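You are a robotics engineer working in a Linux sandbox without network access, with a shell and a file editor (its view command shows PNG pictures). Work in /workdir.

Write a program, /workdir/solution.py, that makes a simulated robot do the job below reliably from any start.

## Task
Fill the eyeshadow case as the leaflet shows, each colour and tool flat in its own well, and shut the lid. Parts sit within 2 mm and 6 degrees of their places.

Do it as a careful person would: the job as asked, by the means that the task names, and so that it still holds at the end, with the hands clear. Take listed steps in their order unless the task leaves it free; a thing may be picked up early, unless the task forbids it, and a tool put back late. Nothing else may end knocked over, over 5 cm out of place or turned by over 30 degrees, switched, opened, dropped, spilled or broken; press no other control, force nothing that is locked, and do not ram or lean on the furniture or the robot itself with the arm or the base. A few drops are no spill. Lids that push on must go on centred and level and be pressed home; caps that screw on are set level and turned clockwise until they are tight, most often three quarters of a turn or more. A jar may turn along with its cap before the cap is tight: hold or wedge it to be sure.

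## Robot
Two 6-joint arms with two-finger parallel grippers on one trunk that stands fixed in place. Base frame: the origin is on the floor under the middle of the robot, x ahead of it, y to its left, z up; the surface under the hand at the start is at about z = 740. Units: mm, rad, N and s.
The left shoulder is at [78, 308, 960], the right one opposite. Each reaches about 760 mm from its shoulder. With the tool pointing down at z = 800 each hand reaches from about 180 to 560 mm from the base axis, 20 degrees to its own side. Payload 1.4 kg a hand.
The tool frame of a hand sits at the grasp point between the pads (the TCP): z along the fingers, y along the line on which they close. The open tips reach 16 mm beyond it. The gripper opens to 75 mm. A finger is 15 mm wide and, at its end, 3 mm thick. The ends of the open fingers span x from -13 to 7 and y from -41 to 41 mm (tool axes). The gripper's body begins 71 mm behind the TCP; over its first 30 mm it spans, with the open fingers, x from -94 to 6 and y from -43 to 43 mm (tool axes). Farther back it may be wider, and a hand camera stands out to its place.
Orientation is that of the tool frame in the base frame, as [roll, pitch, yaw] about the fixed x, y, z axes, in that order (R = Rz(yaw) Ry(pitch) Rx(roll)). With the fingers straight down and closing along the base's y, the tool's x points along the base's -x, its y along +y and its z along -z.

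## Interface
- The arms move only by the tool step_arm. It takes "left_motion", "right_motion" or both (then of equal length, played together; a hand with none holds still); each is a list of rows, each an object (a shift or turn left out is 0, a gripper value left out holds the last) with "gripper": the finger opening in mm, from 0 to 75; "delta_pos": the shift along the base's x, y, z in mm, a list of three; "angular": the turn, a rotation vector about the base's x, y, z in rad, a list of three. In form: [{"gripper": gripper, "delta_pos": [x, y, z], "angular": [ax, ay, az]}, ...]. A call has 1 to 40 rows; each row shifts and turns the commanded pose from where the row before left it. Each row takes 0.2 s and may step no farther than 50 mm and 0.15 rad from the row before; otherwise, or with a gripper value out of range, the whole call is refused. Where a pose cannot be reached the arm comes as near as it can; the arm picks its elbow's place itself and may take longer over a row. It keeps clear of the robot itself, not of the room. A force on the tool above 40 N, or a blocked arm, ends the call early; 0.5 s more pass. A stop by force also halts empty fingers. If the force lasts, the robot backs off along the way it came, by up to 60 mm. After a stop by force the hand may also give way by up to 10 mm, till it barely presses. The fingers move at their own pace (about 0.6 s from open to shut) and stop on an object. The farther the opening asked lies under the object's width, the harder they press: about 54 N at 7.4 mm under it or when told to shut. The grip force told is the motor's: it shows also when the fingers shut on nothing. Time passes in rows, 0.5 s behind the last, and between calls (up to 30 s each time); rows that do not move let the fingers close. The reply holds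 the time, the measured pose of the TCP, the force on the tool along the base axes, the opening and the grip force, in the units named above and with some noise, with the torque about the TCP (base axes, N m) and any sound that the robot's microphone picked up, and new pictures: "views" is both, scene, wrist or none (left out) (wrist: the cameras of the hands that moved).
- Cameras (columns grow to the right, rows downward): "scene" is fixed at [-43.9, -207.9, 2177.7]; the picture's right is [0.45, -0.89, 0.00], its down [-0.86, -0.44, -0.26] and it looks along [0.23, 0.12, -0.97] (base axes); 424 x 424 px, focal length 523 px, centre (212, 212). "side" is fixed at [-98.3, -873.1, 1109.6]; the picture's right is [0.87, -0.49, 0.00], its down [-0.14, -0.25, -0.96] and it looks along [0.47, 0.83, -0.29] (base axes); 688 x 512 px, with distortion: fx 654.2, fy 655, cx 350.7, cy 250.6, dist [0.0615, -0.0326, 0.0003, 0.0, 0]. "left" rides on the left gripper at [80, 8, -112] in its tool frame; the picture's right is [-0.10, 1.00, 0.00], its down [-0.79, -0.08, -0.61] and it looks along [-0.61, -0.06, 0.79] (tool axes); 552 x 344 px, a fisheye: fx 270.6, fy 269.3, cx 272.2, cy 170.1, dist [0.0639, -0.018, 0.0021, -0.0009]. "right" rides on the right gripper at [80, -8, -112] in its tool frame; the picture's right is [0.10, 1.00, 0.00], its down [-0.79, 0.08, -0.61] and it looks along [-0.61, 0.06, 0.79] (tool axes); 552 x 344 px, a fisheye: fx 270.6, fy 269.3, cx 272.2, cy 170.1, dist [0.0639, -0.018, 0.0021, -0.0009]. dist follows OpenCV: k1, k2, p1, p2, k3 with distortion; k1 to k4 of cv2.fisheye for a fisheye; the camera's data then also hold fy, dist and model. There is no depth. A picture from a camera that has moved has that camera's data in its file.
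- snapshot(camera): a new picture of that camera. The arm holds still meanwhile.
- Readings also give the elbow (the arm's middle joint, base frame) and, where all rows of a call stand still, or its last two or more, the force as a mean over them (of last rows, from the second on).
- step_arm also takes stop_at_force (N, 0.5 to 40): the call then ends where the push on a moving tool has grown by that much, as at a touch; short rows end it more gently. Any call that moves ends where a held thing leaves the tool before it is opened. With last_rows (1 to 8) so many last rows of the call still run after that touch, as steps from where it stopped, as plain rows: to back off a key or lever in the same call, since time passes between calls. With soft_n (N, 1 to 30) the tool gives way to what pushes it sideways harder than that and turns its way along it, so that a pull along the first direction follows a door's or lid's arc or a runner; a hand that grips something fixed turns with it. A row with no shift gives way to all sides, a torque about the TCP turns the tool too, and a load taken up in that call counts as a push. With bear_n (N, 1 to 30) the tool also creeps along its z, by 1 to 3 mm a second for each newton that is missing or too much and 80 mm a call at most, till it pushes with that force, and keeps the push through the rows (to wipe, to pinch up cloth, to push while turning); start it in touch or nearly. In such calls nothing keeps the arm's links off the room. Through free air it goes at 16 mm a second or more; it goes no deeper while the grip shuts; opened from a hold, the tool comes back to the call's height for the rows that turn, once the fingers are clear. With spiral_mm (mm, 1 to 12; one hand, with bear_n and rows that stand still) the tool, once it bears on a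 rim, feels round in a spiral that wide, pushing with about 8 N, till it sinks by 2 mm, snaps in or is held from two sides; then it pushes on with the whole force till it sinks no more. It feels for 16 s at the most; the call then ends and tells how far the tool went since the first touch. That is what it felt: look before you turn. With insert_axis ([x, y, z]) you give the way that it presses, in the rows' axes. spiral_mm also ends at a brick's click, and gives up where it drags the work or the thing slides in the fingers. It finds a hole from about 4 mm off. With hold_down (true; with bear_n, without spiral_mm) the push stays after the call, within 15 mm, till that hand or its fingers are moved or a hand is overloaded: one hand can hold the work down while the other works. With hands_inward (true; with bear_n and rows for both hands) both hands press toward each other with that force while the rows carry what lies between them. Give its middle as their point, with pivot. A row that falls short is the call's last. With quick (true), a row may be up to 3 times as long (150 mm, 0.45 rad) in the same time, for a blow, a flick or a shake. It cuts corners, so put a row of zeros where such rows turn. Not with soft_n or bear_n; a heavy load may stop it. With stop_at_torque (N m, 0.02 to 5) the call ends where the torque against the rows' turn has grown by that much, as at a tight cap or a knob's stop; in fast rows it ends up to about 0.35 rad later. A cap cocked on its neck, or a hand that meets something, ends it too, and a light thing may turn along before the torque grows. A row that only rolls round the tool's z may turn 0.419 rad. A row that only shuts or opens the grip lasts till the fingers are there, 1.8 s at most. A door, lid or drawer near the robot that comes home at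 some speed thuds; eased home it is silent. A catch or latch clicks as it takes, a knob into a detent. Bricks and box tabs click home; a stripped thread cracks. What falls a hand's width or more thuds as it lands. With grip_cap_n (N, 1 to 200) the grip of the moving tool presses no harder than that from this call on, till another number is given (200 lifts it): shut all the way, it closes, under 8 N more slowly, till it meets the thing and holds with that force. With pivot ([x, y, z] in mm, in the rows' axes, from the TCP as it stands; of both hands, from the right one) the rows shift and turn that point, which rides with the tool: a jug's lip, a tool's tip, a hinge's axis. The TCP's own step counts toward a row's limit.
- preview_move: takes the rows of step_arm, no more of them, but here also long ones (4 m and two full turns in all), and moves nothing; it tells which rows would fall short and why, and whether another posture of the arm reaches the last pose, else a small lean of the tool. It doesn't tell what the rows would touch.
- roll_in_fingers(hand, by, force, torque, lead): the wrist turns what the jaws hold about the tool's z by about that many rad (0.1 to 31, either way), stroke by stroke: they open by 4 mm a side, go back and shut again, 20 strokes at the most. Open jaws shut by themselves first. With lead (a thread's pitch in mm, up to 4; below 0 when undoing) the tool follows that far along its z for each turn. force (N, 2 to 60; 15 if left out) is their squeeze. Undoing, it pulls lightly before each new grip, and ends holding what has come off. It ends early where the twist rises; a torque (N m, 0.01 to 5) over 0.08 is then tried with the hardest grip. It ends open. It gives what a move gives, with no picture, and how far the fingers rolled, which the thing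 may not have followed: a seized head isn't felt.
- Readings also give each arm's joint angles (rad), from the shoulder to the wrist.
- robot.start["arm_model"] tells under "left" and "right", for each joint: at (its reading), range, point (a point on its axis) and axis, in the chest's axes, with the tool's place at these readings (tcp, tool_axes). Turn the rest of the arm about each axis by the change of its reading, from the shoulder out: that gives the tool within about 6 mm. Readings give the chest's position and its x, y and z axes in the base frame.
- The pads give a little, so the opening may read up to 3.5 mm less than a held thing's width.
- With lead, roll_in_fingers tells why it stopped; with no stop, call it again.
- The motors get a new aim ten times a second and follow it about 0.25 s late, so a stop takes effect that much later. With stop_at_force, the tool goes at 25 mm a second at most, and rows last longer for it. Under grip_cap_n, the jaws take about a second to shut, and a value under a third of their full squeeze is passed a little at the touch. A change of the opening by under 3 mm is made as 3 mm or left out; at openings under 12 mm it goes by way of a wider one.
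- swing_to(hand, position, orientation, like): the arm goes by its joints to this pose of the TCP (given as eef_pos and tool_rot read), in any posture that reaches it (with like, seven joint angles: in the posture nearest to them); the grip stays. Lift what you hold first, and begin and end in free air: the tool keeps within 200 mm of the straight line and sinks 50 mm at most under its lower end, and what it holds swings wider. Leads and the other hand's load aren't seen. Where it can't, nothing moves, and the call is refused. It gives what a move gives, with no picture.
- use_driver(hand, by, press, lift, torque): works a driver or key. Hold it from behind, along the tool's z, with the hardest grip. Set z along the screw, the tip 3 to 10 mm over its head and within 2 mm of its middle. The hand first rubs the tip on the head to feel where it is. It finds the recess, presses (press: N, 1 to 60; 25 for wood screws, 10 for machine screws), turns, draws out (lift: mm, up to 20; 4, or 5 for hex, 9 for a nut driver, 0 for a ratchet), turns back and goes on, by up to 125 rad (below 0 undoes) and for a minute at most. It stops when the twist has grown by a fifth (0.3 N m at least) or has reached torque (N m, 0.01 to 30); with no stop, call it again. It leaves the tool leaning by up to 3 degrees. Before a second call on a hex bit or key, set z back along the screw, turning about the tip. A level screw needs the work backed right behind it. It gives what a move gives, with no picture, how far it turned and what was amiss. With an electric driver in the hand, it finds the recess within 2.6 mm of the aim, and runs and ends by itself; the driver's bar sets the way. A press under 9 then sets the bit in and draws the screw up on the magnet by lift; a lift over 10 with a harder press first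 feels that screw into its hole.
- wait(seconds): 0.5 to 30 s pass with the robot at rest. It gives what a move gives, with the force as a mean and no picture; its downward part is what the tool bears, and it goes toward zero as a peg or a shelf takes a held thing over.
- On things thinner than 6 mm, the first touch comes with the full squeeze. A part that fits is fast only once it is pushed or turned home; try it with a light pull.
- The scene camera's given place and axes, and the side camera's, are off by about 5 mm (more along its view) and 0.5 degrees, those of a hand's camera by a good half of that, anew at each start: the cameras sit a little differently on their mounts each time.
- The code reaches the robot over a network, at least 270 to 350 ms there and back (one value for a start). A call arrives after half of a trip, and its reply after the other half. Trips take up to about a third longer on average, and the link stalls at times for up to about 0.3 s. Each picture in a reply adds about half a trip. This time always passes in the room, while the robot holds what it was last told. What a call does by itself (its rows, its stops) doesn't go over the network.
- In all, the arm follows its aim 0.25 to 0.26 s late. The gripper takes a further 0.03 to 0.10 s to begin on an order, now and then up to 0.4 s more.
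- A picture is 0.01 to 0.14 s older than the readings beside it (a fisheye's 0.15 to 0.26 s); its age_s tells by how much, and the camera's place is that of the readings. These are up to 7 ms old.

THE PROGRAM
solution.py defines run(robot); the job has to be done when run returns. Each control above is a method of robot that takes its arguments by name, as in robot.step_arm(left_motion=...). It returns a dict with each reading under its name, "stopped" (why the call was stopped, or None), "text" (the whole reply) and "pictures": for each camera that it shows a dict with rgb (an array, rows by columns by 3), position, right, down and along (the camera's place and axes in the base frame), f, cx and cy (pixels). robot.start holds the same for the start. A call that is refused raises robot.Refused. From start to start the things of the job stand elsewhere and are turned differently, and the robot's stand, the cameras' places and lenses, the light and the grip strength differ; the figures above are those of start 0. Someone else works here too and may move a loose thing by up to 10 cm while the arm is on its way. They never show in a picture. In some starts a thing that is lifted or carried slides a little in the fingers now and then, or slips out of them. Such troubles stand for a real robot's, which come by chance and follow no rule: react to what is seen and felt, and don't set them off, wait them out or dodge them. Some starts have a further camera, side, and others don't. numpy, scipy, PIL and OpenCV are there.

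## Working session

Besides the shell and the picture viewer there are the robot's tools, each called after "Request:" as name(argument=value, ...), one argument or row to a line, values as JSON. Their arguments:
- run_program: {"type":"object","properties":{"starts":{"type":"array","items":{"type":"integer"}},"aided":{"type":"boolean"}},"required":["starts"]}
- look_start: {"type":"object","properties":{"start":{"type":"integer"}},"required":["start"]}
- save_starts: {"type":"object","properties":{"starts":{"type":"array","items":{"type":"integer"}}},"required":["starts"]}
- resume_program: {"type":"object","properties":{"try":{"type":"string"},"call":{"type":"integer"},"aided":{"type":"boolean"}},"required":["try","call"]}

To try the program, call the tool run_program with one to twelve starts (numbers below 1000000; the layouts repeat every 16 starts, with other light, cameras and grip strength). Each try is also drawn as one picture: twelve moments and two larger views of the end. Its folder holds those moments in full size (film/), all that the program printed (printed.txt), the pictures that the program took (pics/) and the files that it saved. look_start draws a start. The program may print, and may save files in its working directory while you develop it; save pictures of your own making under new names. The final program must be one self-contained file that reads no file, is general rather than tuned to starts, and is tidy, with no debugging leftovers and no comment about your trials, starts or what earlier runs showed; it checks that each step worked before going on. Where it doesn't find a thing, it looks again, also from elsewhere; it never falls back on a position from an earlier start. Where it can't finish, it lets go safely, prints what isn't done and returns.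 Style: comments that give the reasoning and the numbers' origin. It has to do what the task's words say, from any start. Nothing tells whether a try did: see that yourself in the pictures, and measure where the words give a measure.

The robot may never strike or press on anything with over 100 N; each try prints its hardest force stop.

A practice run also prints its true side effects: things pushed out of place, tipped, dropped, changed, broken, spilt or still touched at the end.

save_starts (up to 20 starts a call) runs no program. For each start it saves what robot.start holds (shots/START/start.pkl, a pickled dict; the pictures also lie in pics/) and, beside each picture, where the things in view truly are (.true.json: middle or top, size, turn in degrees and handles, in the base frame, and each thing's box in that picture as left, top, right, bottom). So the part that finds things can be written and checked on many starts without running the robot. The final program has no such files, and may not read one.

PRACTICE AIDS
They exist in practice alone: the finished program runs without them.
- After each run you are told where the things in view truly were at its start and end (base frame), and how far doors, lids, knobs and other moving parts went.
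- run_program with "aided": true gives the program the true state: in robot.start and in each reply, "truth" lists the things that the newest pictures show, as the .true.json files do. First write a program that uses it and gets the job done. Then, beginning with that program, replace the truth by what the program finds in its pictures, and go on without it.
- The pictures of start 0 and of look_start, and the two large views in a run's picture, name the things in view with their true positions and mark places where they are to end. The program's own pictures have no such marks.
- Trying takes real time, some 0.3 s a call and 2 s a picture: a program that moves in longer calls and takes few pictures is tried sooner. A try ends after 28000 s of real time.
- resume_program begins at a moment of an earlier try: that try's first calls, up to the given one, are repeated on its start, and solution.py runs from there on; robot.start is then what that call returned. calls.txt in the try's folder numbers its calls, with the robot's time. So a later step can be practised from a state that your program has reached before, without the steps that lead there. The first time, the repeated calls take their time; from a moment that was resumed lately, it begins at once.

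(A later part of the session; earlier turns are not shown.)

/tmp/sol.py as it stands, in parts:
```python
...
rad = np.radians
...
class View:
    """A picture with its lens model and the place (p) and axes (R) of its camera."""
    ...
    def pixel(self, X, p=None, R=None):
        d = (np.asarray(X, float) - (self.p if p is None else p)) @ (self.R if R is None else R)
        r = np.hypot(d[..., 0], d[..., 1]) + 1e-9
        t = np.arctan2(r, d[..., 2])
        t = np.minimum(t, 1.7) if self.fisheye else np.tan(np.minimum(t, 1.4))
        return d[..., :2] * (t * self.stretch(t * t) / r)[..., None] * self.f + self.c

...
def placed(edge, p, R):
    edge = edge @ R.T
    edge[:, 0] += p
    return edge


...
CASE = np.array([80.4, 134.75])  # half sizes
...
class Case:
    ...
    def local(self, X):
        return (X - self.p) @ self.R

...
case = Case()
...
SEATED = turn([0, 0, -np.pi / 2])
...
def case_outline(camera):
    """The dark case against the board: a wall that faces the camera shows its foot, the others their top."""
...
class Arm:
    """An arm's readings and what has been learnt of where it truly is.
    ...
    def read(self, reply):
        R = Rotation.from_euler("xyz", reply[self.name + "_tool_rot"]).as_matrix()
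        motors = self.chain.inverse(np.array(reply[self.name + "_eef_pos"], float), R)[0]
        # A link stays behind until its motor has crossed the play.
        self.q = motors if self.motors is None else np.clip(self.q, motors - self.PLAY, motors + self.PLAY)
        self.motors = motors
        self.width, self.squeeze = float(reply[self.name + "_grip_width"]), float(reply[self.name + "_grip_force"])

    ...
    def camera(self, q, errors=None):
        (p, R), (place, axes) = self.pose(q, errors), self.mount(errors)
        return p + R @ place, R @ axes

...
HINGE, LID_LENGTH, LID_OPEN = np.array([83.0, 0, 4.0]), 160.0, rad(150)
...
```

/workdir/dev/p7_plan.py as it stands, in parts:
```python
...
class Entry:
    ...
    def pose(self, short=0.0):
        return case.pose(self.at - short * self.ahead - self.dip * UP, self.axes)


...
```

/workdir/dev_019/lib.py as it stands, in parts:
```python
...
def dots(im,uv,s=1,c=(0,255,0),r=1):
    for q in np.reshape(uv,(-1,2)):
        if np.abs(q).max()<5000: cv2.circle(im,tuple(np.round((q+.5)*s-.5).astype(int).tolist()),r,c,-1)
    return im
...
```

Request:
run_program(
  starts=[90,74,10,26,5,21,37,53],
  aided=true,
)

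```text
start 90: the program ran to its end; ended at 204 s after 61 calls; force stops 0; side effects: none; picture: runs/022_start90/film.png
truly, at the start (base frame, mm): white eyeshadow pan middle [374.0, 237.0, 751.0], turned 88.0 degrees; yellow eyeshadow pan middle [691.0, 83.0, 756.0], turned -31.0 degrees; orange eyeshadow pan middle [370.0, 61.0, 753.0], turned -93.0 degrees; red eyeshadow pan middle [533.0, 239.0, 751.0], turned 92.0 degrees; pink eyeshadow pan middle [370.0, 189.0, 754.0], turned -90.0 degrees; purple eyeshadow pan middle [746.0, 201.0, 745.0], turned -125.0 degrees; green eyeshadow pan middle [510.0, 124.0, 756.0], turned -103.0 degrees; teal eyeshadow pan middle [562.0, 95.0, 756.0], turned 41.0 degrees; blue eyeshadow pan middle [460.0, 114.0, 756.0], turned 95.0 degrees; grey eyeshadow pan middle [620.0, 95.0, 756.0], turned -91.0 degrees; brown eyeshadow pan middle [453.0, 241.0, 750.0], turned 104.0 degrees; black eyeshadow pan middle [353.0, 111.0, 744.0], turned 82.0 degrees; deep pearl pan middle [464.0, -513.0, 744.0], turned 0.0 degrees; deep champagne pan middle [580.0, -432.0, 756.0], turned 168.0 degrees; deep rose pan middle [389.0, -381.0, 756.0], turned -101.0 degrees; deep bronze pan middle [517.0, -329.0, 756.0], turned 16.0 degrees
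truly, at the end (base frame, mm): white eyeshadow pan middle [374.0, 237.0, 751.0], turned 89.0 degrees; yellow eyeshadow pan middle [691.0, 83.0, 756.0], turned -31.0 degrees; orange eyeshadow pan middle [370.0, 61.0, 753.0], turned -93.0 degrees; red eyeshadow pan middle [533.0, 239.0, 751.0], turned 92.0 degrees; pink eyeshadow pan middle [370.0, 189.0, 754.0], turned -90.0 degrees; purple eyeshadow pan middle [746.0, 201.0, 745.0], turned -125.0 degrees; green eyeshadow pan middle [510.0, 124.0, 756.0], turned -103.0 degrees; teal eyeshadow pan middle [562.0, 95.0, 756.0], turned 41.0 degrees; blue eyeshadow pan middle [460.0, 114.0, 756.0], turned 95.0 degrees; grey eyeshadow pan middle [620.0, 95.0, 756.0], turned -91.0 degrees; brown eyeshadow pan middle [453.0, 241.0, 750.0], turned 104.0 degrees; black eyeshadow pan middle [353.0, 111.0, 744.0], turned 82.0 degrees; deep pearl pan middle [464.0, -513.0, 744.0], turned 0.0 degrees; deep champagne pan middle [580.0, -432.0, 756.0], turned 168.0 degrees; deep rose pan middle [389.0, -381.0, 756.0], turned -101.0 degrees; deep bronze pan middle [517.0, -329.0, 756.0], turned 16.0 degrees

start 74: the program ran to its end; ended at 162 s after 46 calls; force stops 0; side effects: none; picture: runs/022_start74/film.png
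truly, at the start (base frame, mm): white eyeshadow pan middle [374.0, 237.0, 751.0], turned 88.0 degrees; yellow eyeshadow pan middle [691.0, 83.0, 756.0], turned -31.0 degrees; orange eyeshadow pan middle [370.0, 61.0, 753.0], turned -93.0 degrees; red eyeshadow pan middle [533.0, 239.0, 751.0], turned 92.0 degrees; pink eyeshadow pan middle [370.0, 189.0, 754.0], turned -90.0 degrees; purple eyeshadow pan middle [746.0, 201.0, 745.0], turned -125.0 degrees; green eyeshadow pan middle [510.0, 124.0, 756.0], turned -103.0 degrees; teal eyeshadow pan middle [562.0, 95.0, 756.0], turned 41.0 degrees; blue eyeshadow pan middle [460.0, 114.0, 756.0], turned 95.0 degrees; grey eyeshadow pan middle [620.0, 95.0, 756.0], turned -91.0 degrees; brown eyeshadow pan middle [453.0, 241.0, 750.0], turned 104.0 degrees; black eyeshadow pan middle [353.0, 111.0, 744.0], turned 82.0 degrees; deep pearl pan middle [464.0, -513.0, 744.0], turned 0.0 degrees; deep champagne pan middle [580.0, -432.0, 756.0], turned 168.0 degrees; deep rose pan middle [389.0, -381.0, 756.0], turned -101.0 degrees; deep bronze pan middle [517.0, -329.0, 756.0], turned 16.0 degrees
truly, at the end (base frame, mm): white eyeshadow pan middle [374.0, 237.0, 751.0], turned 89.0 degrees; yellow eyeshadow pan middle [691.0, 83.0, 756.0], turned -31.0 degrees; orange eyeshadow pan middle [370.0, 61.0, 753.0], turned -93.0 degrees; red eyeshadow pan middle [533.0, 239.0, 751.0], turned 92.0 degrees; pink eyeshadow pan middle [370.0, 189.0, 754.0], turned -90.0 degrees; purple eyeshadow pan middle [746.0, 201.0, 745.0], turned -125.0 degrees; green eyeshadow pan middle [510.0, 124.0, 756.0], turned -103.0 degrees; teal eyeshadow pan middle [562.0, 95.0, 756.0], turned 41.0 degrees; blue eyeshadow pan middle [460.0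, 114.0, 756.0], turned 95.0 degrees; grey eyeshadow pan middle [620.0, 95.0, 756.0], turned -91.0 degrees; brown eyeshadow pan middle [453.0, 241.0, 750.0], turned 104.0 degrees; black eyeshadow pan middle [353.0, 111.0, 744.0], turned 82.0 degrees; deep pearl pan middle [464.0, -513.0, 744.0], turned 0.0 degrees; deep champagne pan middle [580.0, -432.0, 756.0], turned 168.0 degrees; deep rose pan middle [389.0, -381.0, 756.0], turned -101.0 degrees; deep bronze pan middle [517.0, -329.0, 756.0], turned 16.0 degrees

start 10: the program ran to its end; ended at 208 s after 61 calls; force stops 0; side effects: none; picture: runs/022_start10/film.png
truly, at the start (base frame, mm): white eyeshadow pan middle [374.0, 237.0, 751.0], turned 88.0 degrees; yellow eyeshadow pan middle [691.0, 83.0, 756.0], turned -31.0 degrees; orange eyeshadow pan middle [370.0, 61.0, 753.0], turned -93.0 degrees; red eyeshadow pan middle [533.0, 239.0, 751.0], turned 92.0 degrees; pink eyeshadow pan middle [370.0, 189.0, 754.0], turned -90.0 degrees; purple eyeshadow pan middle [746.0, 201.0, 745.0], turned -125.0 degrees; green eyeshadow pan middle [510.0, 124.0, 756.0], turned -103.0 degrees; teal eyeshadow pan middle [562.0, 95.0, 756.0], turned 41.0 degrees; blue eyeshadow pan middle [460.0, 114.0, 756.0], turned 95.0 degrees; grey eyeshadow pan middle [620.0, 95.0, 756.0], turned -91.0 degrees; brown eyeshadow pan middle [453.0, 241.0, 750.0], turned 104.0 degrees; black eyeshadow pan middle [353.0, 111.0, 744.0], turned 82.0 degrees; deep pearl pan middle [464.0, -513.0, 744.0], turned 0.0 degrees; deep champagne pan middle [580.0, -432.0, 756.0], turned 168.0 degrees; deep rose pan middle [389.0, -381.0, 756.0], turned -101.0 degrees; deep bronze pan middle [517.0, -329.0,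 756.0], turned 16.0 degrees
truly, at the end (base frame, mm): white eyeshadow pan middle [374.0, 237.0, 751.0], turned 89.0 degrees; yellow eyeshadow pan middle [691.0, 83.0, 756.0], turned -31.0 degrees; orange eyeshadow pan middle [370.0, 61.0, 753.0], turned -93.0 degrees; red eyeshadow pan middle [533.0, 239.0, 751.0], turned 92.0 degrees; pink eyeshadow pan middle [370.0, 189.0, 754.0], turned -90.0 degrees; purple eyeshadow pan middle [746.0, 201.0, 745.0], turned -125.0 degrees; green eyeshadow pan middle [510.0, 124.0, 756.0], turned -103.0 degrees; teal eyeshadow pan middle [562.0, 95.0, 756.0], turned 41.0 degrees; blue eyeshadow pan middle [460.0, 114.0, 756.0], turned 95.0 degrees; grey eyeshadow pan middle [620.0, 95.0, 756.0], turned -91.0 degrees; brown eyeshadow pan middle [453.0, 241.0, 750.0], turned 104.0 degrees; black eyeshadow pan middle [353.0, 111.0, 744.0], turned 82.0 degrees; deep pearl pan middle [464.0, -513.0, 744.0], turned 0.0 degrees; deep champagne pan middle [580.0, -432.0, 756.0], turned 168.0 degrees; deep rose pan middle [389.0, -381.0, 756.0], turned -101.0 degrees; deep bronze pan middle [517.0, -329.0, 756.0], turned 16.0 degrees

start 26: the program ran to its end; ended at 160 s after 46 calls; force stops 0; side effects: none; picture: runs/022_start26/film.png
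truly, at the start (base frame, mm): white eyeshadow pan middle [374.0, 237.0, 751.0], turned 88.0 degrees; yellow eyeshadow pan middle [691.0, 83.0, 756.0], turned -31.0 degrees; orange eyeshadow pan middle [370.0, 61.0, 753.0], turned -93.0 degrees; red eyeshadow pan middle [533.0, 239.0, 751.0], turned 92.0 degrees; pink eyeshadow pan middle [370.0, 189.0, 754.0], turned -90.0 degrees; purple eyeshadow pan middle [746.0, 201.0, 745.0], turned -125.0 degrees; green eyeshadow pan middle [510.0, 124.0, 756.0], turned -103.0 degrees; teal eyeshadow pan middle [562.0, 95.0, 756.0], turned 41.0 degrees; blue eyeshadow pan middle [460.0, 114.0, 756.0], turned 95.0 degrees; grey eyeshadow pan middle [620.0, 95.0, 756.0], turned -91.0 degrees; brown eyeshadow pan middle [453.0, 241.0, 750.0], turned 104.0 degrees; black eyeshadow pan middle [353.0, 111.0, 744.0], turned 82.0 degrees; deep pearl pan middle [464.0, -513.0, 744.0], turned 0.0 degrees; deep champagne pan middle [580.0, -432.0, 756.0], turned 168.0 degrees; deep rose pan middle [389.0, -381.0, 756.0], turned -101.0 degrees; deep bronze pan middle [517.0, -329.0, 756.0], turned 16.0 degrees
truly, at the end (base frame, mm): white eyeshadow pan middle [374.0, 237.0, 751.0], turned 89.0 degrees; yellow eyeshadow pan middle [691.0, 83.0, 756.0], turned -31.0 degrees; orange eyeshadow pan middle [370.0, 61.0, 753.0], turned -93.0 degrees; red eyeshadow pan middle [533.0, 239.0, 751.0], turned 92.0 degrees; pink eyeshadow pan middle [370.0, 189.0, 754.0], turned -90.0 degrees; purple eyeshadow pan middle [746.0, 201.0, 745.0], turned -125.0 degrees; green eyeshadow pan middle [510.0, 124.0, 756.0], turned -103.0 degrees; teal eyeshadow pan middle [562.0, 95.0, 756.0], turned 41.0 degrees; blue eyeshadow pan middle [460.0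, 114.0, 756.0], turned 95.0 degrees; grey eyeshadow pan middle [620.0, 95.0, 756.0], turned -91.0 degrees; brown eyeshadow pan middle [453.0, 241.0, 750.0], turned 104.0 degrees; black eyeshadow pan middle [353.0, 111.0, 744.0], turned 82.0 degrees; deep pearl pan middle [464.0, -513.0, 744.0], turned 0.0 degrees; deep champagne pan middle [580.0, -432.0, 756.0], turned 168.0 degrees; deep rose pan middle [389.0, -381.0, 756.0], turned -102.0 degrees; deep bronze pan middle [517.0, -329.0, 756.0], turned 16.0 degrees

start 5: the program ran to its end; ended at 165 s after 46 calls; force stops 0; side effects: none; picture: runs/022_start5/film.png
truly, at the start (base frame, mm): white eyeshadow pan middle [571.0, 154.0, 756.0], turned -174.0 degrees; yellow eyeshadow pan middle [655.0, 252.0, 756.0], turned 148.0 degrees; orange eyeshadow pan middle [601.0, 286.0, 752.0], turned -72.0 degrees; red eyeshadow pan middle [531.0, 206.0, 756.0], turned 126.0 degrees; pink eyeshadow pan middle [524.0, 257.0, 756.0], turned -170.0 degrees; purple eyeshadow pan middle [639.0, 165.0, 756.0], turned 141.0 degrees; green eyeshadow pan middle [558.0, 107.0, 756.0], turned 72.0 degrees; teal eyeshadow pan middle [425.0, 244.0, 756.0], turned 3.0 degrees; blue eyeshadow pan middle [370.0, 151.0, 751.0], turned -4.0 degrees; grey eyeshadow pan middle [601.0, 229.0, 756.0], turned -30.0 degrees; brown eyeshadow pan middle [458.0, 196.0, 756.0], turned 146.0 degrees; black eyeshadow pan middle [375.0, 241.0, 753.0], turned -95.0 degrees; deep pearl pan middle [406.0, -356.0, 756.0], turned -61.0 degrees; deep champagne pan middle [524.0, -378.0, 756.0], turned -123.0 degrees; deep rose pan middle [411.0, -298.0, 756.0], turned 0.0 degrees; deep bronze pan middle [372.0, -99.0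, 753.0], turned -62.0 degrees
truly, at the end (base frame, mm): white eyeshadow pan middle [571.0, 154.0, 756.0], turned -174.0 degrees; yellow eyeshadow pan middle [655.0, 252.0, 756.0], turned 148.0 degrees; orange eyeshadow pan middle [601.0, 286.0, 752.0], turned -72.0 degrees; red eyeshadow pan middle [531.0, 206.0, 756.0], turned 126.0 degrees; pink eyeshadow pan middle [524.0, 257.0, 756.0], turned -170.0 degrees; purple eyeshadow pan middle [639.0, 165.0, 756.0], turned 141.0 degrees; green eyeshadow pan middle [558.0, 107.0, 756.0], turned 72.0 degrees; teal eyeshadow pan middle [425.0, 244.0, 756.0], turned 3.0 degrees; blue eyeshadow pan middle [370.0, 151.0, 751.0], turned -4.0 degrees; grey eyeshadow pan middle [601.0, 229.0, 756.0], turned -30.0 degrees; brown eyeshadow pan middle [458.0, 196.0, 756.0], turned 146.0 degrees; black eyeshadow pan middle [375.0, 241.0, 753.0], turned -95.0 degrees; deep pearl pan middle [406.0, -356.0, 756.0], turned -61.0 degrees; deep champagne pan middle [524.0, -378.0, 756.0], turned -123.0 degrees; deep rose pan middle [411.0, -298.0, 756.0], turned 0.0 degrees; deep bronze pan middle [372.0, -99.0, 753.0], turned -62.0 degrees

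start 21: the program ran to its end; ended at 145 s after 47 calls; force stops 0; side effects: none; picture: runs/022_start21/film.png
truly, at the start (base frame, mm): white eyeshadow pan middle [571.0, 154.0, 756.0], turned -175.0 degrees; yellow eyeshadow pan middle [655.0, 252.0, 756.0], turned 148.0 degrees; orange eyeshadow pan middle [601.0, 286.0, 752.0], turned -72.0 degrees; red eyeshadow pan middle [531.0, 206.0, 756.0], turned 126.0 degrees; pink eyeshadow pan middle [524.0, 257.0, 756.0], turned -170.0 degrees; purple eyeshadow pan middle [639.0, 165.0, 756.0], turned 141.0 degrees; green eyeshadow pan middle [558.0, 107.0, 756.0], turned 72.0 degrees; teal eyeshadow pan middle [425.0, 244.0, 756.0], turned 3.0 degrees; blue eyeshadow pan middle [370.0, 151.0, 751.0], turned -4.0 degrees; grey eyeshadow pan middle [601.0, 229.0, 756.0], turned -30.0 degrees; brown eyeshadow pan middle [458.0, 196.0, 756.0], turned 146.0 degrees; black eyeshadow pan middle [375.0, 241.0, 753.0], turned -95.0 degrees; deep pearl pan middle [406.0, -356.0, 756.0], turned -61.0 degrees; deep champagne pan middle [524.0, -378.0, 756.0], turned -123.0 degrees; deep rose pan middle [411.0, -298.0, 756.0], turned 0.0 degrees; deep bronze pan middle [372.0, -99.0, 753.0], turned -62.0 degrees
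truly, at the end (base frame, mm): white eyeshadow pan middle [571.0, 154.0, 756.0], turned -174.0 degrees; yellow eyeshadow pan middle [655.0, 252.0, 756.0], turned 148.0 degrees; orange eyeshadow pan middle [601.0, 286.0, 752.0], turned -72.0 degrees; red eyeshadow pan middle [531.0, 206.0, 756.0], turned 126.0 degrees; pink eyeshadow pan middle [524.0, 257.0, 756.0], turned -170.0 degrees; purple eyeshadow pan middle [639.0, 165.0, 756.0], turned 141.0 degrees; green eyeshadow pan middle [558.0, 107.0, 756.0], turned 72.0 degrees; teal eyeshadow pan middle [425.0, 244.0, 756.0], turned 3.0 degrees; blue eyeshadow pan middle [370.0, 151.0, 751.0], turned -5.0 degrees; grey eyeshadow pan middle [601.0, 229.0, 756.0], turned -30.0 degrees; brown eyeshadow pan middle [458.0, 196.0, 756.0], turned 146.0 degrees; black eyeshadow pan middle [375.0, 241.0, 753.0], turned -95.0 degrees; deep pearl pan middle [406.0, -356.0, 756.0], turned -61.0 degrees; deep champagne pan middle [524.0, -378.0, 756.0], turned -123.0 degrees; deep rose pan middle [411.0, -298.0, 756.0], turned 0.0 degrees; deep bronze pan middle [372.0, -99.0, 753.0], turned -62.0 degrees

start 37: the program ran to its end; ended at 150 s after 46 calls; force stops 0; side effects: none; picture: runs/022_start37/film.png
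truly, at the start (base frame, mm): white eyeshadow pan middle [571.0, 154.0, 756.0], turned -175.0 degrees; yellow eyeshadow pan middle [655.0, 252.0, 756.0], turned 148.0 degrees; orange eyeshadow pan middle [601.0, 286.0, 752.0], turned -72.0 degrees; red eyeshadow pan middle [531.0, 206.0, 756.0], turned 126.0 degrees; pink eyeshadow pan middle [524.0, 257.0, 756.0], turned -170.0 degrees; purple eyeshadow pan middle [639.0, 165.0, 756.0], turned 141.0 degrees; green eyeshadow pan middle [558.0, 107.0, 756.0], turned 72.0 degrees; teal eyeshadow pan middle [425.0, 244.0, 756.0], turned 3.0 degrees; blue eyeshadow pan middle [370.0, 151.0, 751.0], turned -4.0 degrees; grey eyeshadow pan middle [601.0, 229.0, 756.0], turned -30.0 degrees; brown eyeshadow pan middle [458.0, 196.0, 756.0], turned 146.0 degrees; black eyeshadow pan middle [375.0, 241.0, 753.0], turned -95.0 degrees; deep pearl pan middle [406.0, -356.0, 756.0], turned -61.0 degrees; deep champagne pan middle [524.0, -378.0, 756.0], turned -123.0 degrees; deep rose pan middle [411.0, -298.0, 756.0], turned 0.0 degrees; deep bronze pan middle [372.0, -99.0, 753.0], turned -62.0 degrees
truly, at the end (base frame, mm): white eyeshadow pan middle [571.0, 154.0, 756.0], turned -174.0 degrees; yellow eyeshadow pan middle [655.0, 252.0, 756.0], turned 148.0 degrees; orange eyeshadow pan middle [601.0, 286.0, 752.0], turned -72.0 degrees; red eyeshadow pan middle [531.0, 206.0, 756.0], turned 126.0 degrees; pink eyeshadow pan middle [524.0, 257.0, 756.0], turned -170.0 degrees; purple eyeshadow pan middle [639.0, 165.0, 756.0], turned 141.0 degrees; green eyeshadow pan middle [558.0, 107.0, 756.0], turned 72.0 degrees; teal eyeshadow pan middle [425.0, 244.0, 756.0], turned 3.0 degrees; blue eyeshadow pan middle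 [370.0, 151.0, 751.0], turned -5.0 degrees; grey eyeshadow pan middle [601.0, 229.0, 756.0], turned -30.0 degrees; brown eyeshadow pan middle [458.0, 196.0, 756.0], turned 146.0 degrees; black eyeshadow pan middle [375.0, 241.0, 753.0], turned -95.0 degrees; deep pearl pan middle [406.0, -356.0, 756.0], turned -61.0 degrees; deep champagne pan middle [524.0, -378.0, 756.0], turned -123.0 degrees; deep rose pan middle [411.0, -298.0, 756.0], turned 0.0 degrees; deep bronze pan middle [372.0, -99.0, 753.0], turned -62.0 degrees

start 53: the program ran to its end; ended at 158 s after 46 calls; force stops 0; side effects: none; picture: runs/022_start53/film.png
truly, at the start (base frame, mm): white eyeshadow pan middle [571.0, 154.0, 756.0], turned -175.0 degrees; yellow eyeshadow pan middle [655.0, 252.0, 756.0], turned 148.0 degrees; orange eyeshadow pan middle [601.0, 286.0, 752.0], turned -72.0 degrees; red eyeshadow pan middle [531.0, 206.0, 756.0], turned 126.0 degrees; pink eyeshadow pan middle [524.0, 257.0, 756.0], turned -170.0 degrees; purple eyeshadow pan middle [639.0, 165.0, 756.0], turned 141.0 degrees; green eyeshadow pan middle [558.0, 107.0, 756.0], turned 72.0 degrees; teal eyeshadow pan middle [425.0, 244.0, 756.0], turned 3.0 degrees; blue eyeshadow pan middle [370.0, 151.0, 751.0], turned -4.0 degrees; grey eyeshadow pan middle [601.0, 229.0, 756.0], turned -30.0 degrees; brown eyeshadow pan middle [458.0, 196.0, 756.0], turned 146.0 degrees; black eyeshadow pan middle [375.0, 241.0, 753.0], turned -95.0 degrees; deep pearl pan middle [406.0, -356.0, 756.0], turned -61.0 degrees; deep champagne pan middle [524.0, -378.0, 756.0], turned -123.0 degrees; deep rose pan middle [411.0, -298.0, 756.0], turned 0.0 degrees; deep bronze pan middle [372.0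, -99.0, 753.0], turned -62.0 degrees
truly, at the end (base frame, mm): white eyeshadow pan middle [571.0, 154.0, 756.0], turned -174.0 degrees; yellow eyeshadow pan middle [655.0, 252.0, 756.0], turned 148.0 degrees; orange eyeshadow pan middle [601.0, 286.0, 752.0], turned -72.0 degrees; red eyeshadow pan middle [531.0, 206.0, 756.0], turned 126.0 degrees; pink eyeshadow pan middle [524.0, 257.0, 756.0], turned -170.0 degrees; purple eyeshadow pan middle [639.0, 165.0, 756.0], turned 141.0 degrees; green eyeshadow pan middle [558.0, 107.0, 756.0], turned 72.0 degrees; teal eyeshadow pan middle [425.0, 244.0, 756.0], turned 3.0 degrees; blue eyeshadow pan middle [370.0, 151.0, 751.0], turned -5.0 degrees; grey eyeshadow pan middle [601.0, 229.0, 756.0], turned -30.0 degrees; brown eyeshadow pan middle [458.0, 196.0, 756.0], turned 146.0 degrees; black eyeshadow pan middle [375.0, 241.0, 753.0], turned -95.0 degrees; deep pearl pan middle [406.0, -356.0, 756.0], turned -61.0 degrees; deep champagne pan middle [524.0, -378.0, 756.0], turned -123.0 degrees; deep rose pan middle [411.0, -298.0, 756.0], turned 0.0 degrees; deep bronze pan middle [372.0, -99.0, 753.0], turned -62.0 degrees
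```

```bash
cd /workdir; for s in 90 74 10 26 5 21 37 53; do echo == $s; grep -h "calibrated\|sweep\|straddles\|swept\|pressed\|shut\|case \|TEXT\|not still" runs/022_start$s/log.txt | cut -c1-200; done
```

```text
== 90
6 14 not still [ 1.  -0.4 -0.8]
23 55 calibrated left 0.89 [22.45 -7.61 -1.96 -1.26  0.8  -1.23 -6.69 -1.61  8.38  0.26 -0.9  -0.51 -0.57  0.87 -0.76  0.14 -0.11 -0.6 ]
29 97 sweep left 5.01 [167.61 109.78  46.33]
34 113 straddles [-0.23 -0.4   2.08] (-5.40 1.80 1.40)
36 121 swept [16.85 18.44  2.85] (3.30 3.40 0.00)
42 145 pressed 3.22 False (-5.50 5.50 7.10)
48 160 straddles [0.23 0.74 3.4 ] (-4.00 1.80 1.60)
50 167 swept [15.35 18.53  1.36] (3.80 1.90 -0.50)
56 191 pressed 2.65 False (-5.10 5.70 6.00)
57 194 shut False
60 199 case [-0.29  0.11  0.  ] 0.11
== 74
22 54 calibrated right 0.89 [-4.86 -6.57 -2.06  0.59  0.08  1.58 -2.06 -2.56 -1.1  -0.23 -0.62 -0.45  1.6  -1.45 -2.06  0.17  0.13  0.16]
28 103 sweep right 4.69 [ 192.39 -110.41   61.57]
33 121 straddles [0.94 0.24 4.39] (-4.80 -0.10 1.70)
35 128 swept [ 10.54 -16.38   2.58] (1.50 -3.60 1.40)
40 147 TEXT (heard: click)
41 150 pressed 9.30 True (-0.80 -0.40 12.20)
42 153 shut True
45 158 case [3.3  0.54 0.  ] 0.36
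== 10
22 55 calibrated left 0.90 [  5.7  -11.2   -0.66  -2.05   0.31  -0.81  -6.63  -1.58   8.16   0.24  -0.64  -0.47   0.63   0.01   3.72  -0.39  -0.27   0.25]
28 97 sweep left 5.02 [167.61 109.78  46.33]
33 115 straddles [0.44 1.06 0.88] (-5.70 2.80 0.40)
34 116 not still [-0.6   0.19 -1.67]
36 124 swept [16.81 18.02  2.33] (3.60 2.40 0.50)
42 148 pressed 2.86 False (-5.00 6.10 7.20)
48 163 straddles [ 0.23 -0.26  2.69] (-4.50 2.70 1.90)
50 170 swept [14.13 17.73  0.91] (2.30 2.90 0.00)
56 195 pressed 2.55 False (-6.50 5.90 6.80)
57 198 shut False
60 202 case [-0.25  0.77  0.  ] 0.11
== 26
22 52 calibrated right 0.88 [-5.4  -8.04 -2.45  0.57 -0.09  1.83 -2.08 -2.87 -1.01 -0.25 -0.62 -0.4   2.65  1.37 -2.06 -0.11  0.21  0.08]
28 102 sweep right 4.69 [ 192.39 -110.41   61.57]
33 120 straddles [ 1.24 -1.52  3.64] (-4.40 -0.10 1.10)
35 127 swept [ 10.59 -15.62   2.73] (2.90 -2.70 0.20)
40 145 TEXT (heard: click)
41 148 pressed 9.92 True (1.90 -0.70 12.50)
42 152 shut True
45 156 case [3.5  0.27 0.  ] 0.65
== 5
22 54 calibrated right 0.88 [-10.66  -3.47  -2.13   0.58   0.15   2.13   0.13   2.78  -3.8   -0.47  -0.86  -0.53   4.31  -0.96  -3.01   0.16  -0.05  -0.18]
28 105 sweep right 4.44 [ 189.11 -113.58   62.54]
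33 123 straddles [ 2.38 -0.86  5.49] (-4.20 -0.20 1.60)
35 130 swept [ 13.91 -14.41   5.14] (1.90 -3.70 1.60)
40 149 TEXT (heard: click)
41 152 pressed 9.23 True (3.90 1.50 13.20)
42 155 shut True
45 160 case [ 2.59 -0.14  0.  ] 0.11
== 21
22 53 calibrated left 0.89 [ 1.47 -3.03  0.64  0.87  0.89 -0.7  -1.38  1.92  0.45 -0.4  -0.86 -0.36 -4.44 -1.84  5.36  0.08  0.03 -0.01]
28 87 sweep left 4.72 [192.39 110.41  61.57]
33 102 straddles [0.78 1.51 1.66] (-5.00 2.30 1.80)
35 110 swept [14.8  17.2   3.66] (2.60 4.10 -0.70)
40 128 TEXT (heard: click)
41 131 pressed 11.99 True (0.20 0.00 13.20)
42 134 shut True
45 139 not still [ 0.79 -0.39  0.51]
46 140 case [ 0.49 -0.45  0.  ] 0.17
== 37
22 54 calibrated left 0.89 [ -0.7  -11.54   0.24   0.91   0.47  -0.21  -1.95   1.76   0.38  -0.08  -0.7   -0.5   -1.09   1.43   1.5   -0.2    0.12  -0.1 ]
28 93 sweep left 4.72 [192.39 110.41  61.57]
33 108 straddles [0.12 0.2  2.65] (-6.50 1.50 1.50)
35 116 swept [15.73 17.36  3.22] (2.50 2.60 -0.50)
40 133 TEXT (heard: click)
41 137 pressed 11.30 True (-5.60 5.50 9.40)
42 140 shut True
45 145 case [0.25 0.34 0.  ] 0.13
== 53
22 54 calibrated left 0.90 [ 9.25 -3.54 -1.15  1.12  0.88  0.3  -2.46  1.75  0.59 -0.46 -0.95 -0.59 -1.95  0.89  2.69  0.22  0.05 -0.03]
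28 99 sweep left 4.72 [192.39 110.41  61.57]
33 116 straddles [0.43 0.66 3.45] (-5.90 1.70 1.30)
35 123 swept [16.67 17.39  5.14] (2.80 3.20 1.10)
40 141 TEXT (heard: click)
41 145 pressed 12.00 True (-5.00 5.20 8.80)
42 148 shut True
45 153 case [0.29 0.33 0.  ] 0.20
```

```bash
cd /workdir/dev; cat sv.py; ls ../runs/022_start10/pics | grep left.png | tr '\n' ' '; echo; ls ../runs/022_start21/pics | grep left.png | tr '\n' ' '; ls ../runs/022_start10/film
```

```text
from lib import *
# sv.py run_start calls... [z=zoom] [c=x0,y0,x1,y1] [p=x,y,z marker]
run=sys.argv[1]; r,get,calls=loadrun(run); o=dict(a.split('=') for a in sys.argv[2:] if '=' in a); z=float(o.get('z',1)); x0,y0,x1,y1=map(int,o.get('c','0,0,552,344').split(',')); ims=[]
for c in [int(a) for a in sys.argv[2:] if '=' not in a]:
    c=min(k for k in calls if k>=c); a,v=get(c,False); im=gam(v.rgb,z)
    if 'p' in o: dots(im,v.pixel(np.array(list(map(float,o['p'].split(','))))+ROUND.edge[::2,0]),z)
    im=im[int(y0*z):int(y1*z),int(x0*z):int(x1*z)].copy(); cv2.putText(im,str(c),(4,14),0,.5,(255,0,0)); ims.append(im)
n=int(o.get('n',2)); ims+=[ims[0]*0]*(-len(ims)%n)
cv2.imwrite('/workdir/v/a.png',np.vstack([np.hstack(ims[k:k+n]) for k in range(0,len(ims),n)])[...,::-1])
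000_left.png 008_left.png 010_left.png 013_left.png 016_left.png 019_left.png 022_left.png 025_left.png 028_left.png 030_left.png 034_left.png 037_left.png 040_left.png 044_left.png 048_left.png 049_left.png 053_left.png 064_left.png 068_left.png 072_left.png 082_left.png 
000_left.png 008_left.png 010_left.png 013_left.png 016_left.png 019_left.png 022_left.png 025_left.png 027_left.png 030_left.png 033_left.png 036_left.png 039_left.png 043_left.png 047_left.png 051_left.png 062_left.png 063_left.png 00_0s.png
01_6s.png
02_17s.png
03_37s.png
04_50s.png
05_80s.png
06_96s.png
07_112s.png
08_131s.png
09_163s.png
10_191s.png
11_208s.png
```

```bash
cd /workdir; python3 - <<'E'
import cv2,numpy as np
r=lambda f:cv2.imread(f)
a=[r('runs/022_start10/pics/%03d_left.png'%k) for k in (49,53)]+[r('runs/022_start21/pics/%03d_left.png'%k) for k in (47,51)]
cv2.imwrite('v/a.png',cv2.resize(np.vstack([np.hstack(a[:2]),np.hstack(a[2:])]),None,fx=1.3,fy=1.3))
E
```

```text
(no output)
```

View /workdir/v/a.png

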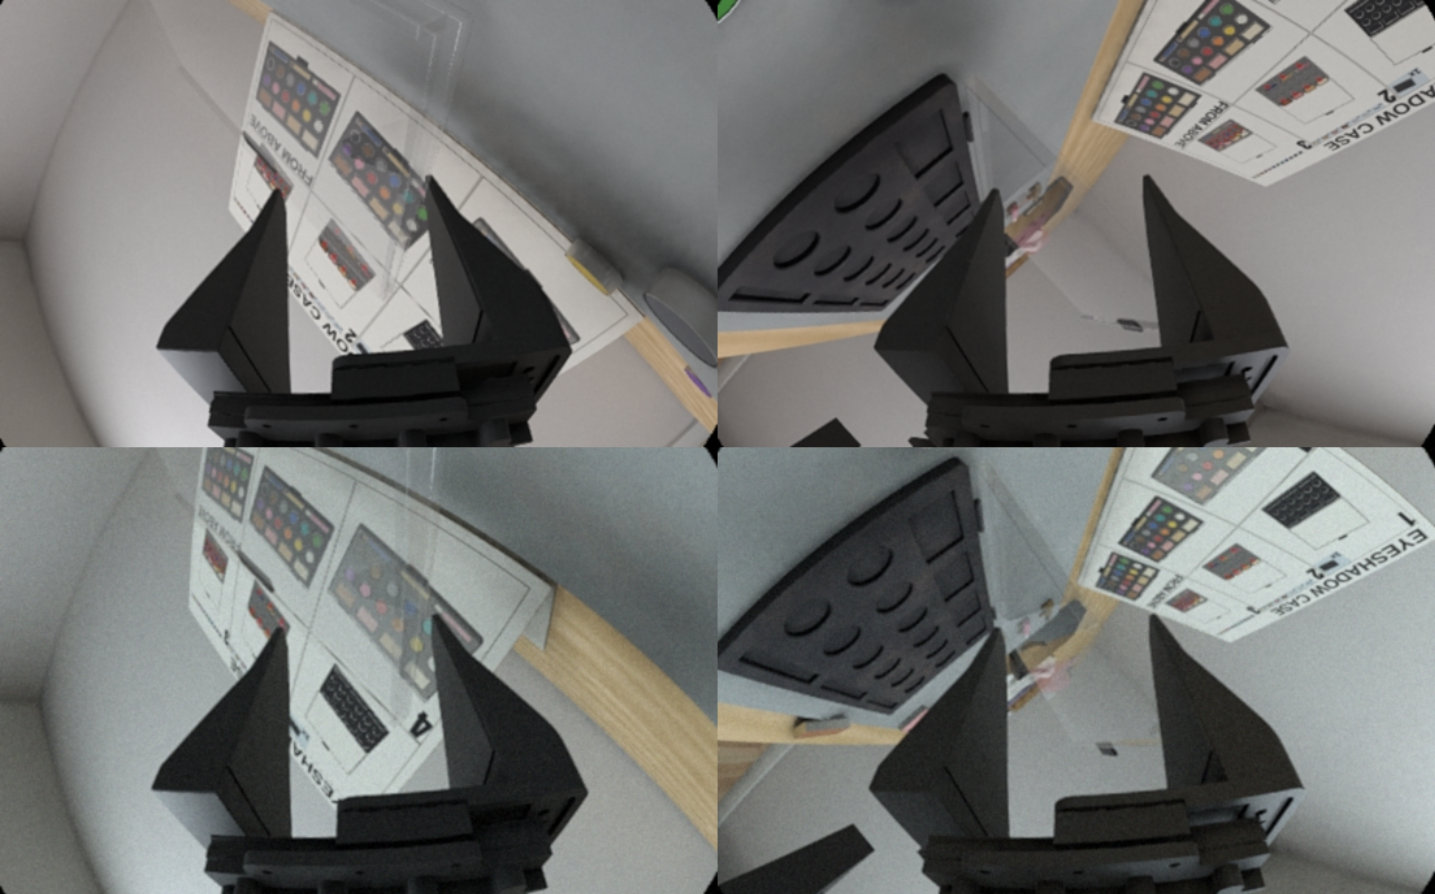

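```bash
cd /workdir/dev; sed -n 20,60p lib.py; cat > /tmp/a.py <<'E'
from lib import *
ims=[]
for run,files,calls in (('022_start10',(49,53),(35,38)),('022_start21',(47,51),(34,37))):
    rec=pickle.load(open(f'../runs/{run}/rec.pkl','rb'))
    a=Arm('left',rec['start']); a.origin,a.yaw=rec['origin'],rec['yaw']
    print([v['call'] for v in rec['views']])
    for f,c,angs in zip(files,calls,((150,),(150,110,70))):
        d=min(rec['views'],key=lambda v:abs(v['call']-c)); a.errors=d['errors']; case.p,case.R=d['case']
        pic=dict(d['meta']); pic['rgb']=cv2.imread(f'../runs/{run}/pics/{f:03d}_left.png')[...,::-1].copy()
        v=View(pic); v.p,v.R=a.camera(d['q'])
        g=cv2.createCLAHE(6,(6,6)).apply(cv2.cvtColor(pic['rgb'],cv2.COLOR_RGB2GRAY)); im=cv2.resize(np.dstack([g]*3),None,fx=1.6,fy=1.6,interpolation=cv2.INTER_CUBIC)
        for an,col in zip(angs,((255,0,0),(0,255,0),(0,128,255))):
            u=np.array([-np.cos(rad(an)),0,np.sin(rad(an))])
            P=[HINGE+r*u+[0,y,0] for r in range(0,161,10) for y in (-CASE[1],CASE[1])]+[HINGE+160*u+[0,y,0] for y in np.linspace(-CASE[1],CASE[1],20)]
            dots(im,v.pixel(np.array([case.pose(p,SEATED)[0] for p in P])),1.6,col,2)
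        dots(im,v.pixel(placed(case_outline(case.local(v.p)),case.p,case.R)[::3,0]),1.6,(255,255,0),1)
        ims.append(im)
cv2.imwrite('../v/a.png',np.vstack([np.hstack(ims[:2]),np.hstack(ims[2:])])[...,::-1])
E
python3 -c "exec(open('/tmp/a.py').read())"
```

```text
    return out
def ortho(V,z,x0,x1,y0,y1,res):
    X,Y=np.meshgrid(np.arange(x1,x0,-res),np.arange(y1,y0,-res),indexing='ij'); P=np.stack([X,Y,X*0+z],-1); im=np.zeros(P.shape,'f4'); best=np.full(X.shape,1e9)
    for v in V:
        uv=v.pixel(P); d=np.linalg.norm(P-v.p,axis=-1)**2/(v.p[2]-z); ok=v.shows(uv,8)&(d<best)&(np.linalg.norm(uv-v.c,axis=-1)<290); im[ok]=v.sample(v.rgb,uv)[ok]; best[ok]=d[ok]
    return im
def grid(im,x1,y1,res,step=50,c=(255,0,0)):
    for x in range(int(x1//step*step),int(x1-im.shape[0]*res),-step):
        cv2.putText(im,str(x),(2,int((x1-x)/res)-2),0,.4,c)
        for y in range(int(y1//step*step),int(y1-im.shape[1]*res),-step): cv2.drawMarker(im,(int(round((y1-y)/res)),int(round((x1-x)/res))),c,0,7)
    for y in range(int(y1//step*step),int(y1-im.shape[1]*res),-step): cv2.putText(im,str(y),(int((y1-y)/res),12),0,.4,c)
    return im
def loadrun(d):
    """views of a run by call, with arms"""
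    from PIL import Image
    d='/workdir/runs/'+d; r=pickle.load(open(d+'/rec.pkl','rb'))
    arms={h:Arm(h,r['start']) for h in HANDS}
    fs=sorted([f for f in os.listdir(d+'/pics') if f.endswith(('left.png','right.png')) and not f.startswith('000')],key=lambda f:int(f.split('_')[0]))
    if len(fs)!=len(r['views']):
        import json
        keep=[]; k=0
        for v in r['views']:
            while np.abs(np.array(json.load(open(d+'/pics/'+fs[k][:-3]+'json'))['position'])-v['meta']['position']).max()>1e-3: k+=1
            keep.append(fs[k]); k+=1
        fs=keep
    for a in arms.values(): a.origin,a.yaw=r['origin'],r['yaw']; a.learnt=r['learnt'][a.name]; a.errors=a.learnt.copy()
    idx={v['call']:(v,f) for v,f in zip(r['views'],fs)}
    def get(call,learnt=True):
        v,f=idx[call]; a=arms[v['hand']]; a.errors=a.learnt.copy() if learnt else v['errors'].copy()
        a.q=v['q']; a.width=v['width']; a.board=v['board']
        w=View(dict(v['meta'],rgb=np.array(Image.open(d+'/pics/'+f).convert('RGB')))); w.q,w.width,w.board,w.call=v['q'],v['width'],v['board'],call
        a.place(w); case.p,case.R=v.get('case',(np.zeros(3),np.eye(3))); return a,w
    return r,get,list(idx)
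def well_dots():
    out=[]
    for n,w in WELL.items():
        if SHAPE[n].round: out+=[w*[1,1,0]+14.43*heading(a) for a in np.arange(24)*np.pi/12]
        else: out+=[w*[1,1,0]+[x,y,0] for x in (-14.85,14.85) for y in np.linspace(-25.5,25.5,9)]+[w*[1,1,0]+[x,y,0] for y in (-25.5,25.5) for x in np.linspace(-14.85,14.85,7)]
    return np.array(out)
[6, 8, 10, 12, 14, 16, 18, 20, 22, 24, 26, 28, 31, 35, 38, 46, 49, 52, 60]
[6, 8, 10, 12, 14, 16, 18, 20, 22, 24, 26, 28, 31, 34, 37, 46]
```

View /workdir/v/a.png

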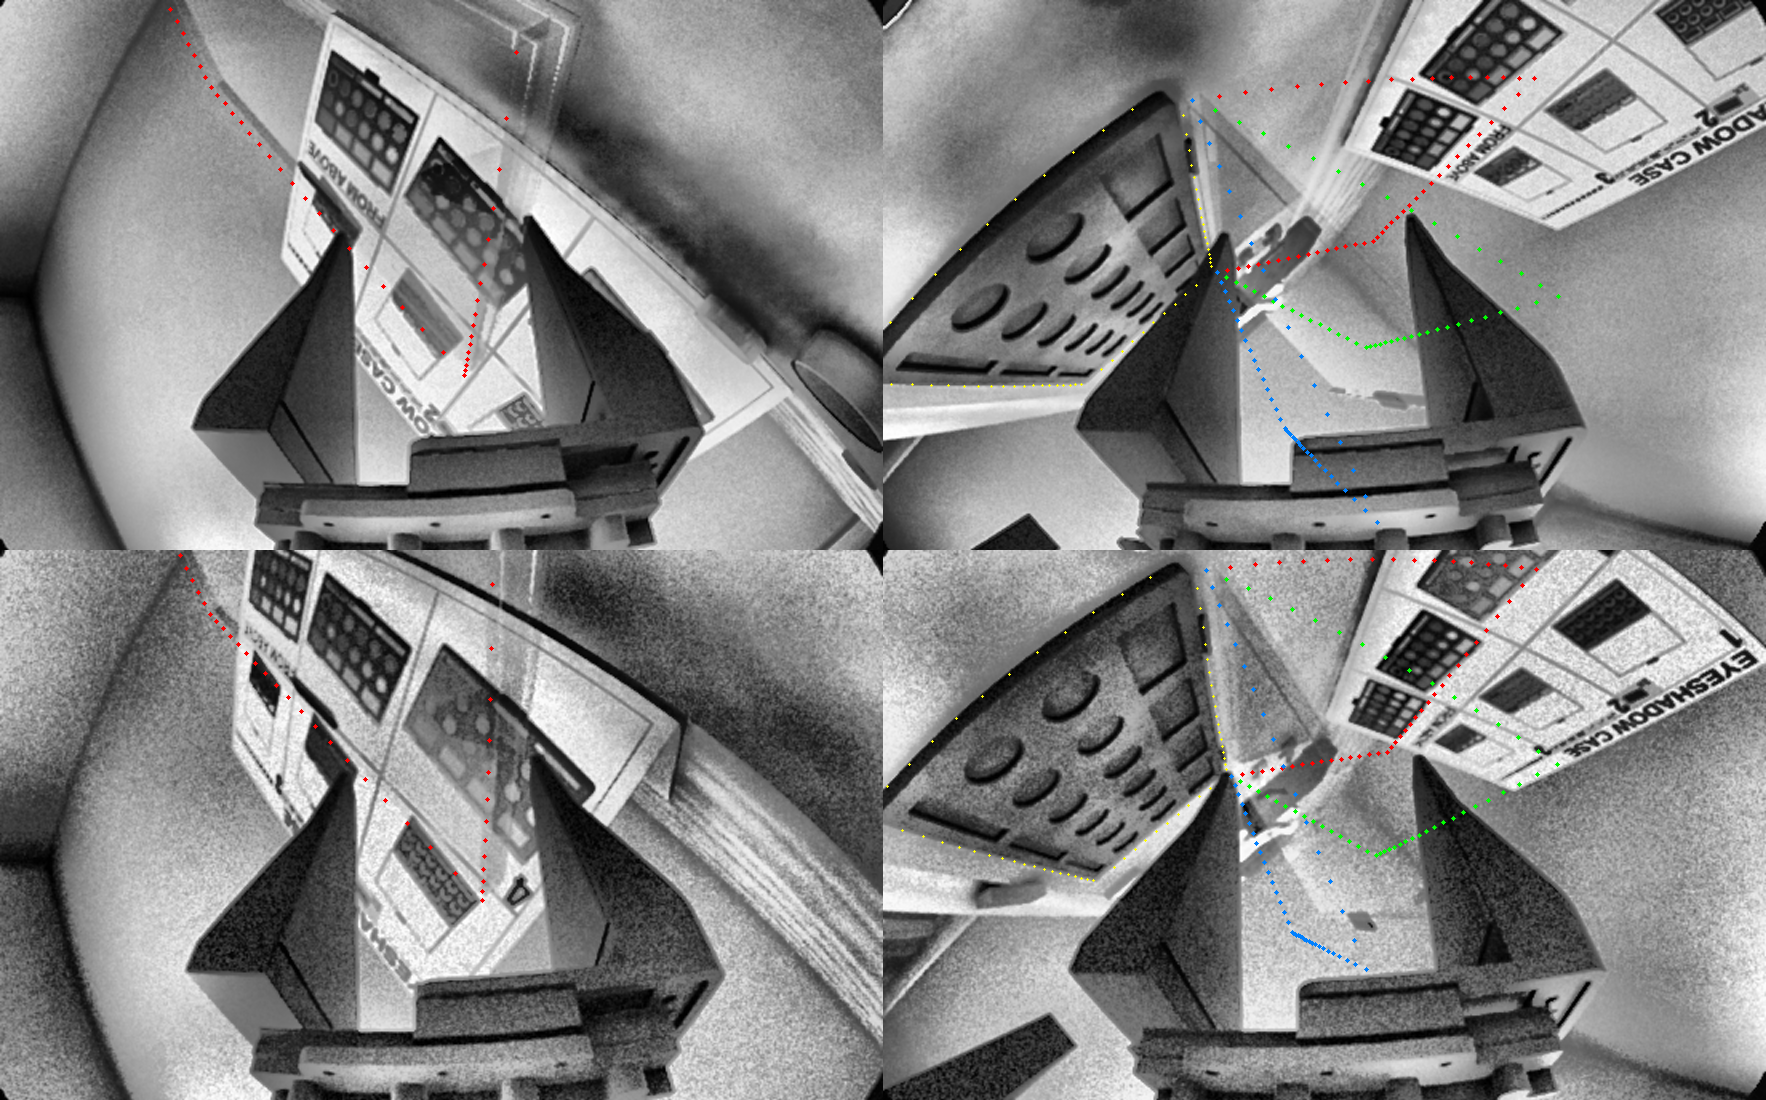

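```bash
cd /workdir; python3 - <<'E'
import cv2,numpy as np
r=lambda f:cv2.imread(f)
a=[r('runs/022_start10/pics/%03d_left.png'%k) for k in (44,64,68,72)]
a=[cv2.createCLAHE(4,(6,6)).apply(cv2.cvtColor(x,cv2.COLOR_BGR2GRAY)) for x in a]
cv2.imwrite('v/a.png',cv2.resize(np.vstack([np.hstack(a[:2]),np.hstack(a[2:])]),None,fx=1.3,fy=1.3))
E
sed -n 30,62p runs/022_start10/calls.txt | tr '\n' ';'
```

```text
30 105.8 s swing_to;31 106.8 s step_arm;32 111.7 s step_arm;33 114.6 s step_arm;34 115.7 s step_arm;35 117.0 s step_arm;36 123.5 s step_arm;37 126.4 s step_arm;38 127.5 s step_arm;39 130.6 s step_arm;40 135.1 s step_arm;41 143.9 s step_arm;42 147.6 s step_arm;43 150.8 s step_arm;44 152.9 s step_arm;45 154.0 s swing_to;46 155.1 s step_arm;47 160.0 s step_arm;48 162.9 s step_arm;49 164.0 s step_arm;50 170.5 s step_arm;51 173.4 s step_arm;52 174.5 s step_arm;53 177.6 s step_arm;54 182.3 s step_arm;55 191.0 s step_arm;56 194.7 s step_arm;57 197.8 s step_arm;58 200.0 s step_arm;59 201.2 s swing_to;60 202.2 s step_arm;61 207.4 s step_arm;
```

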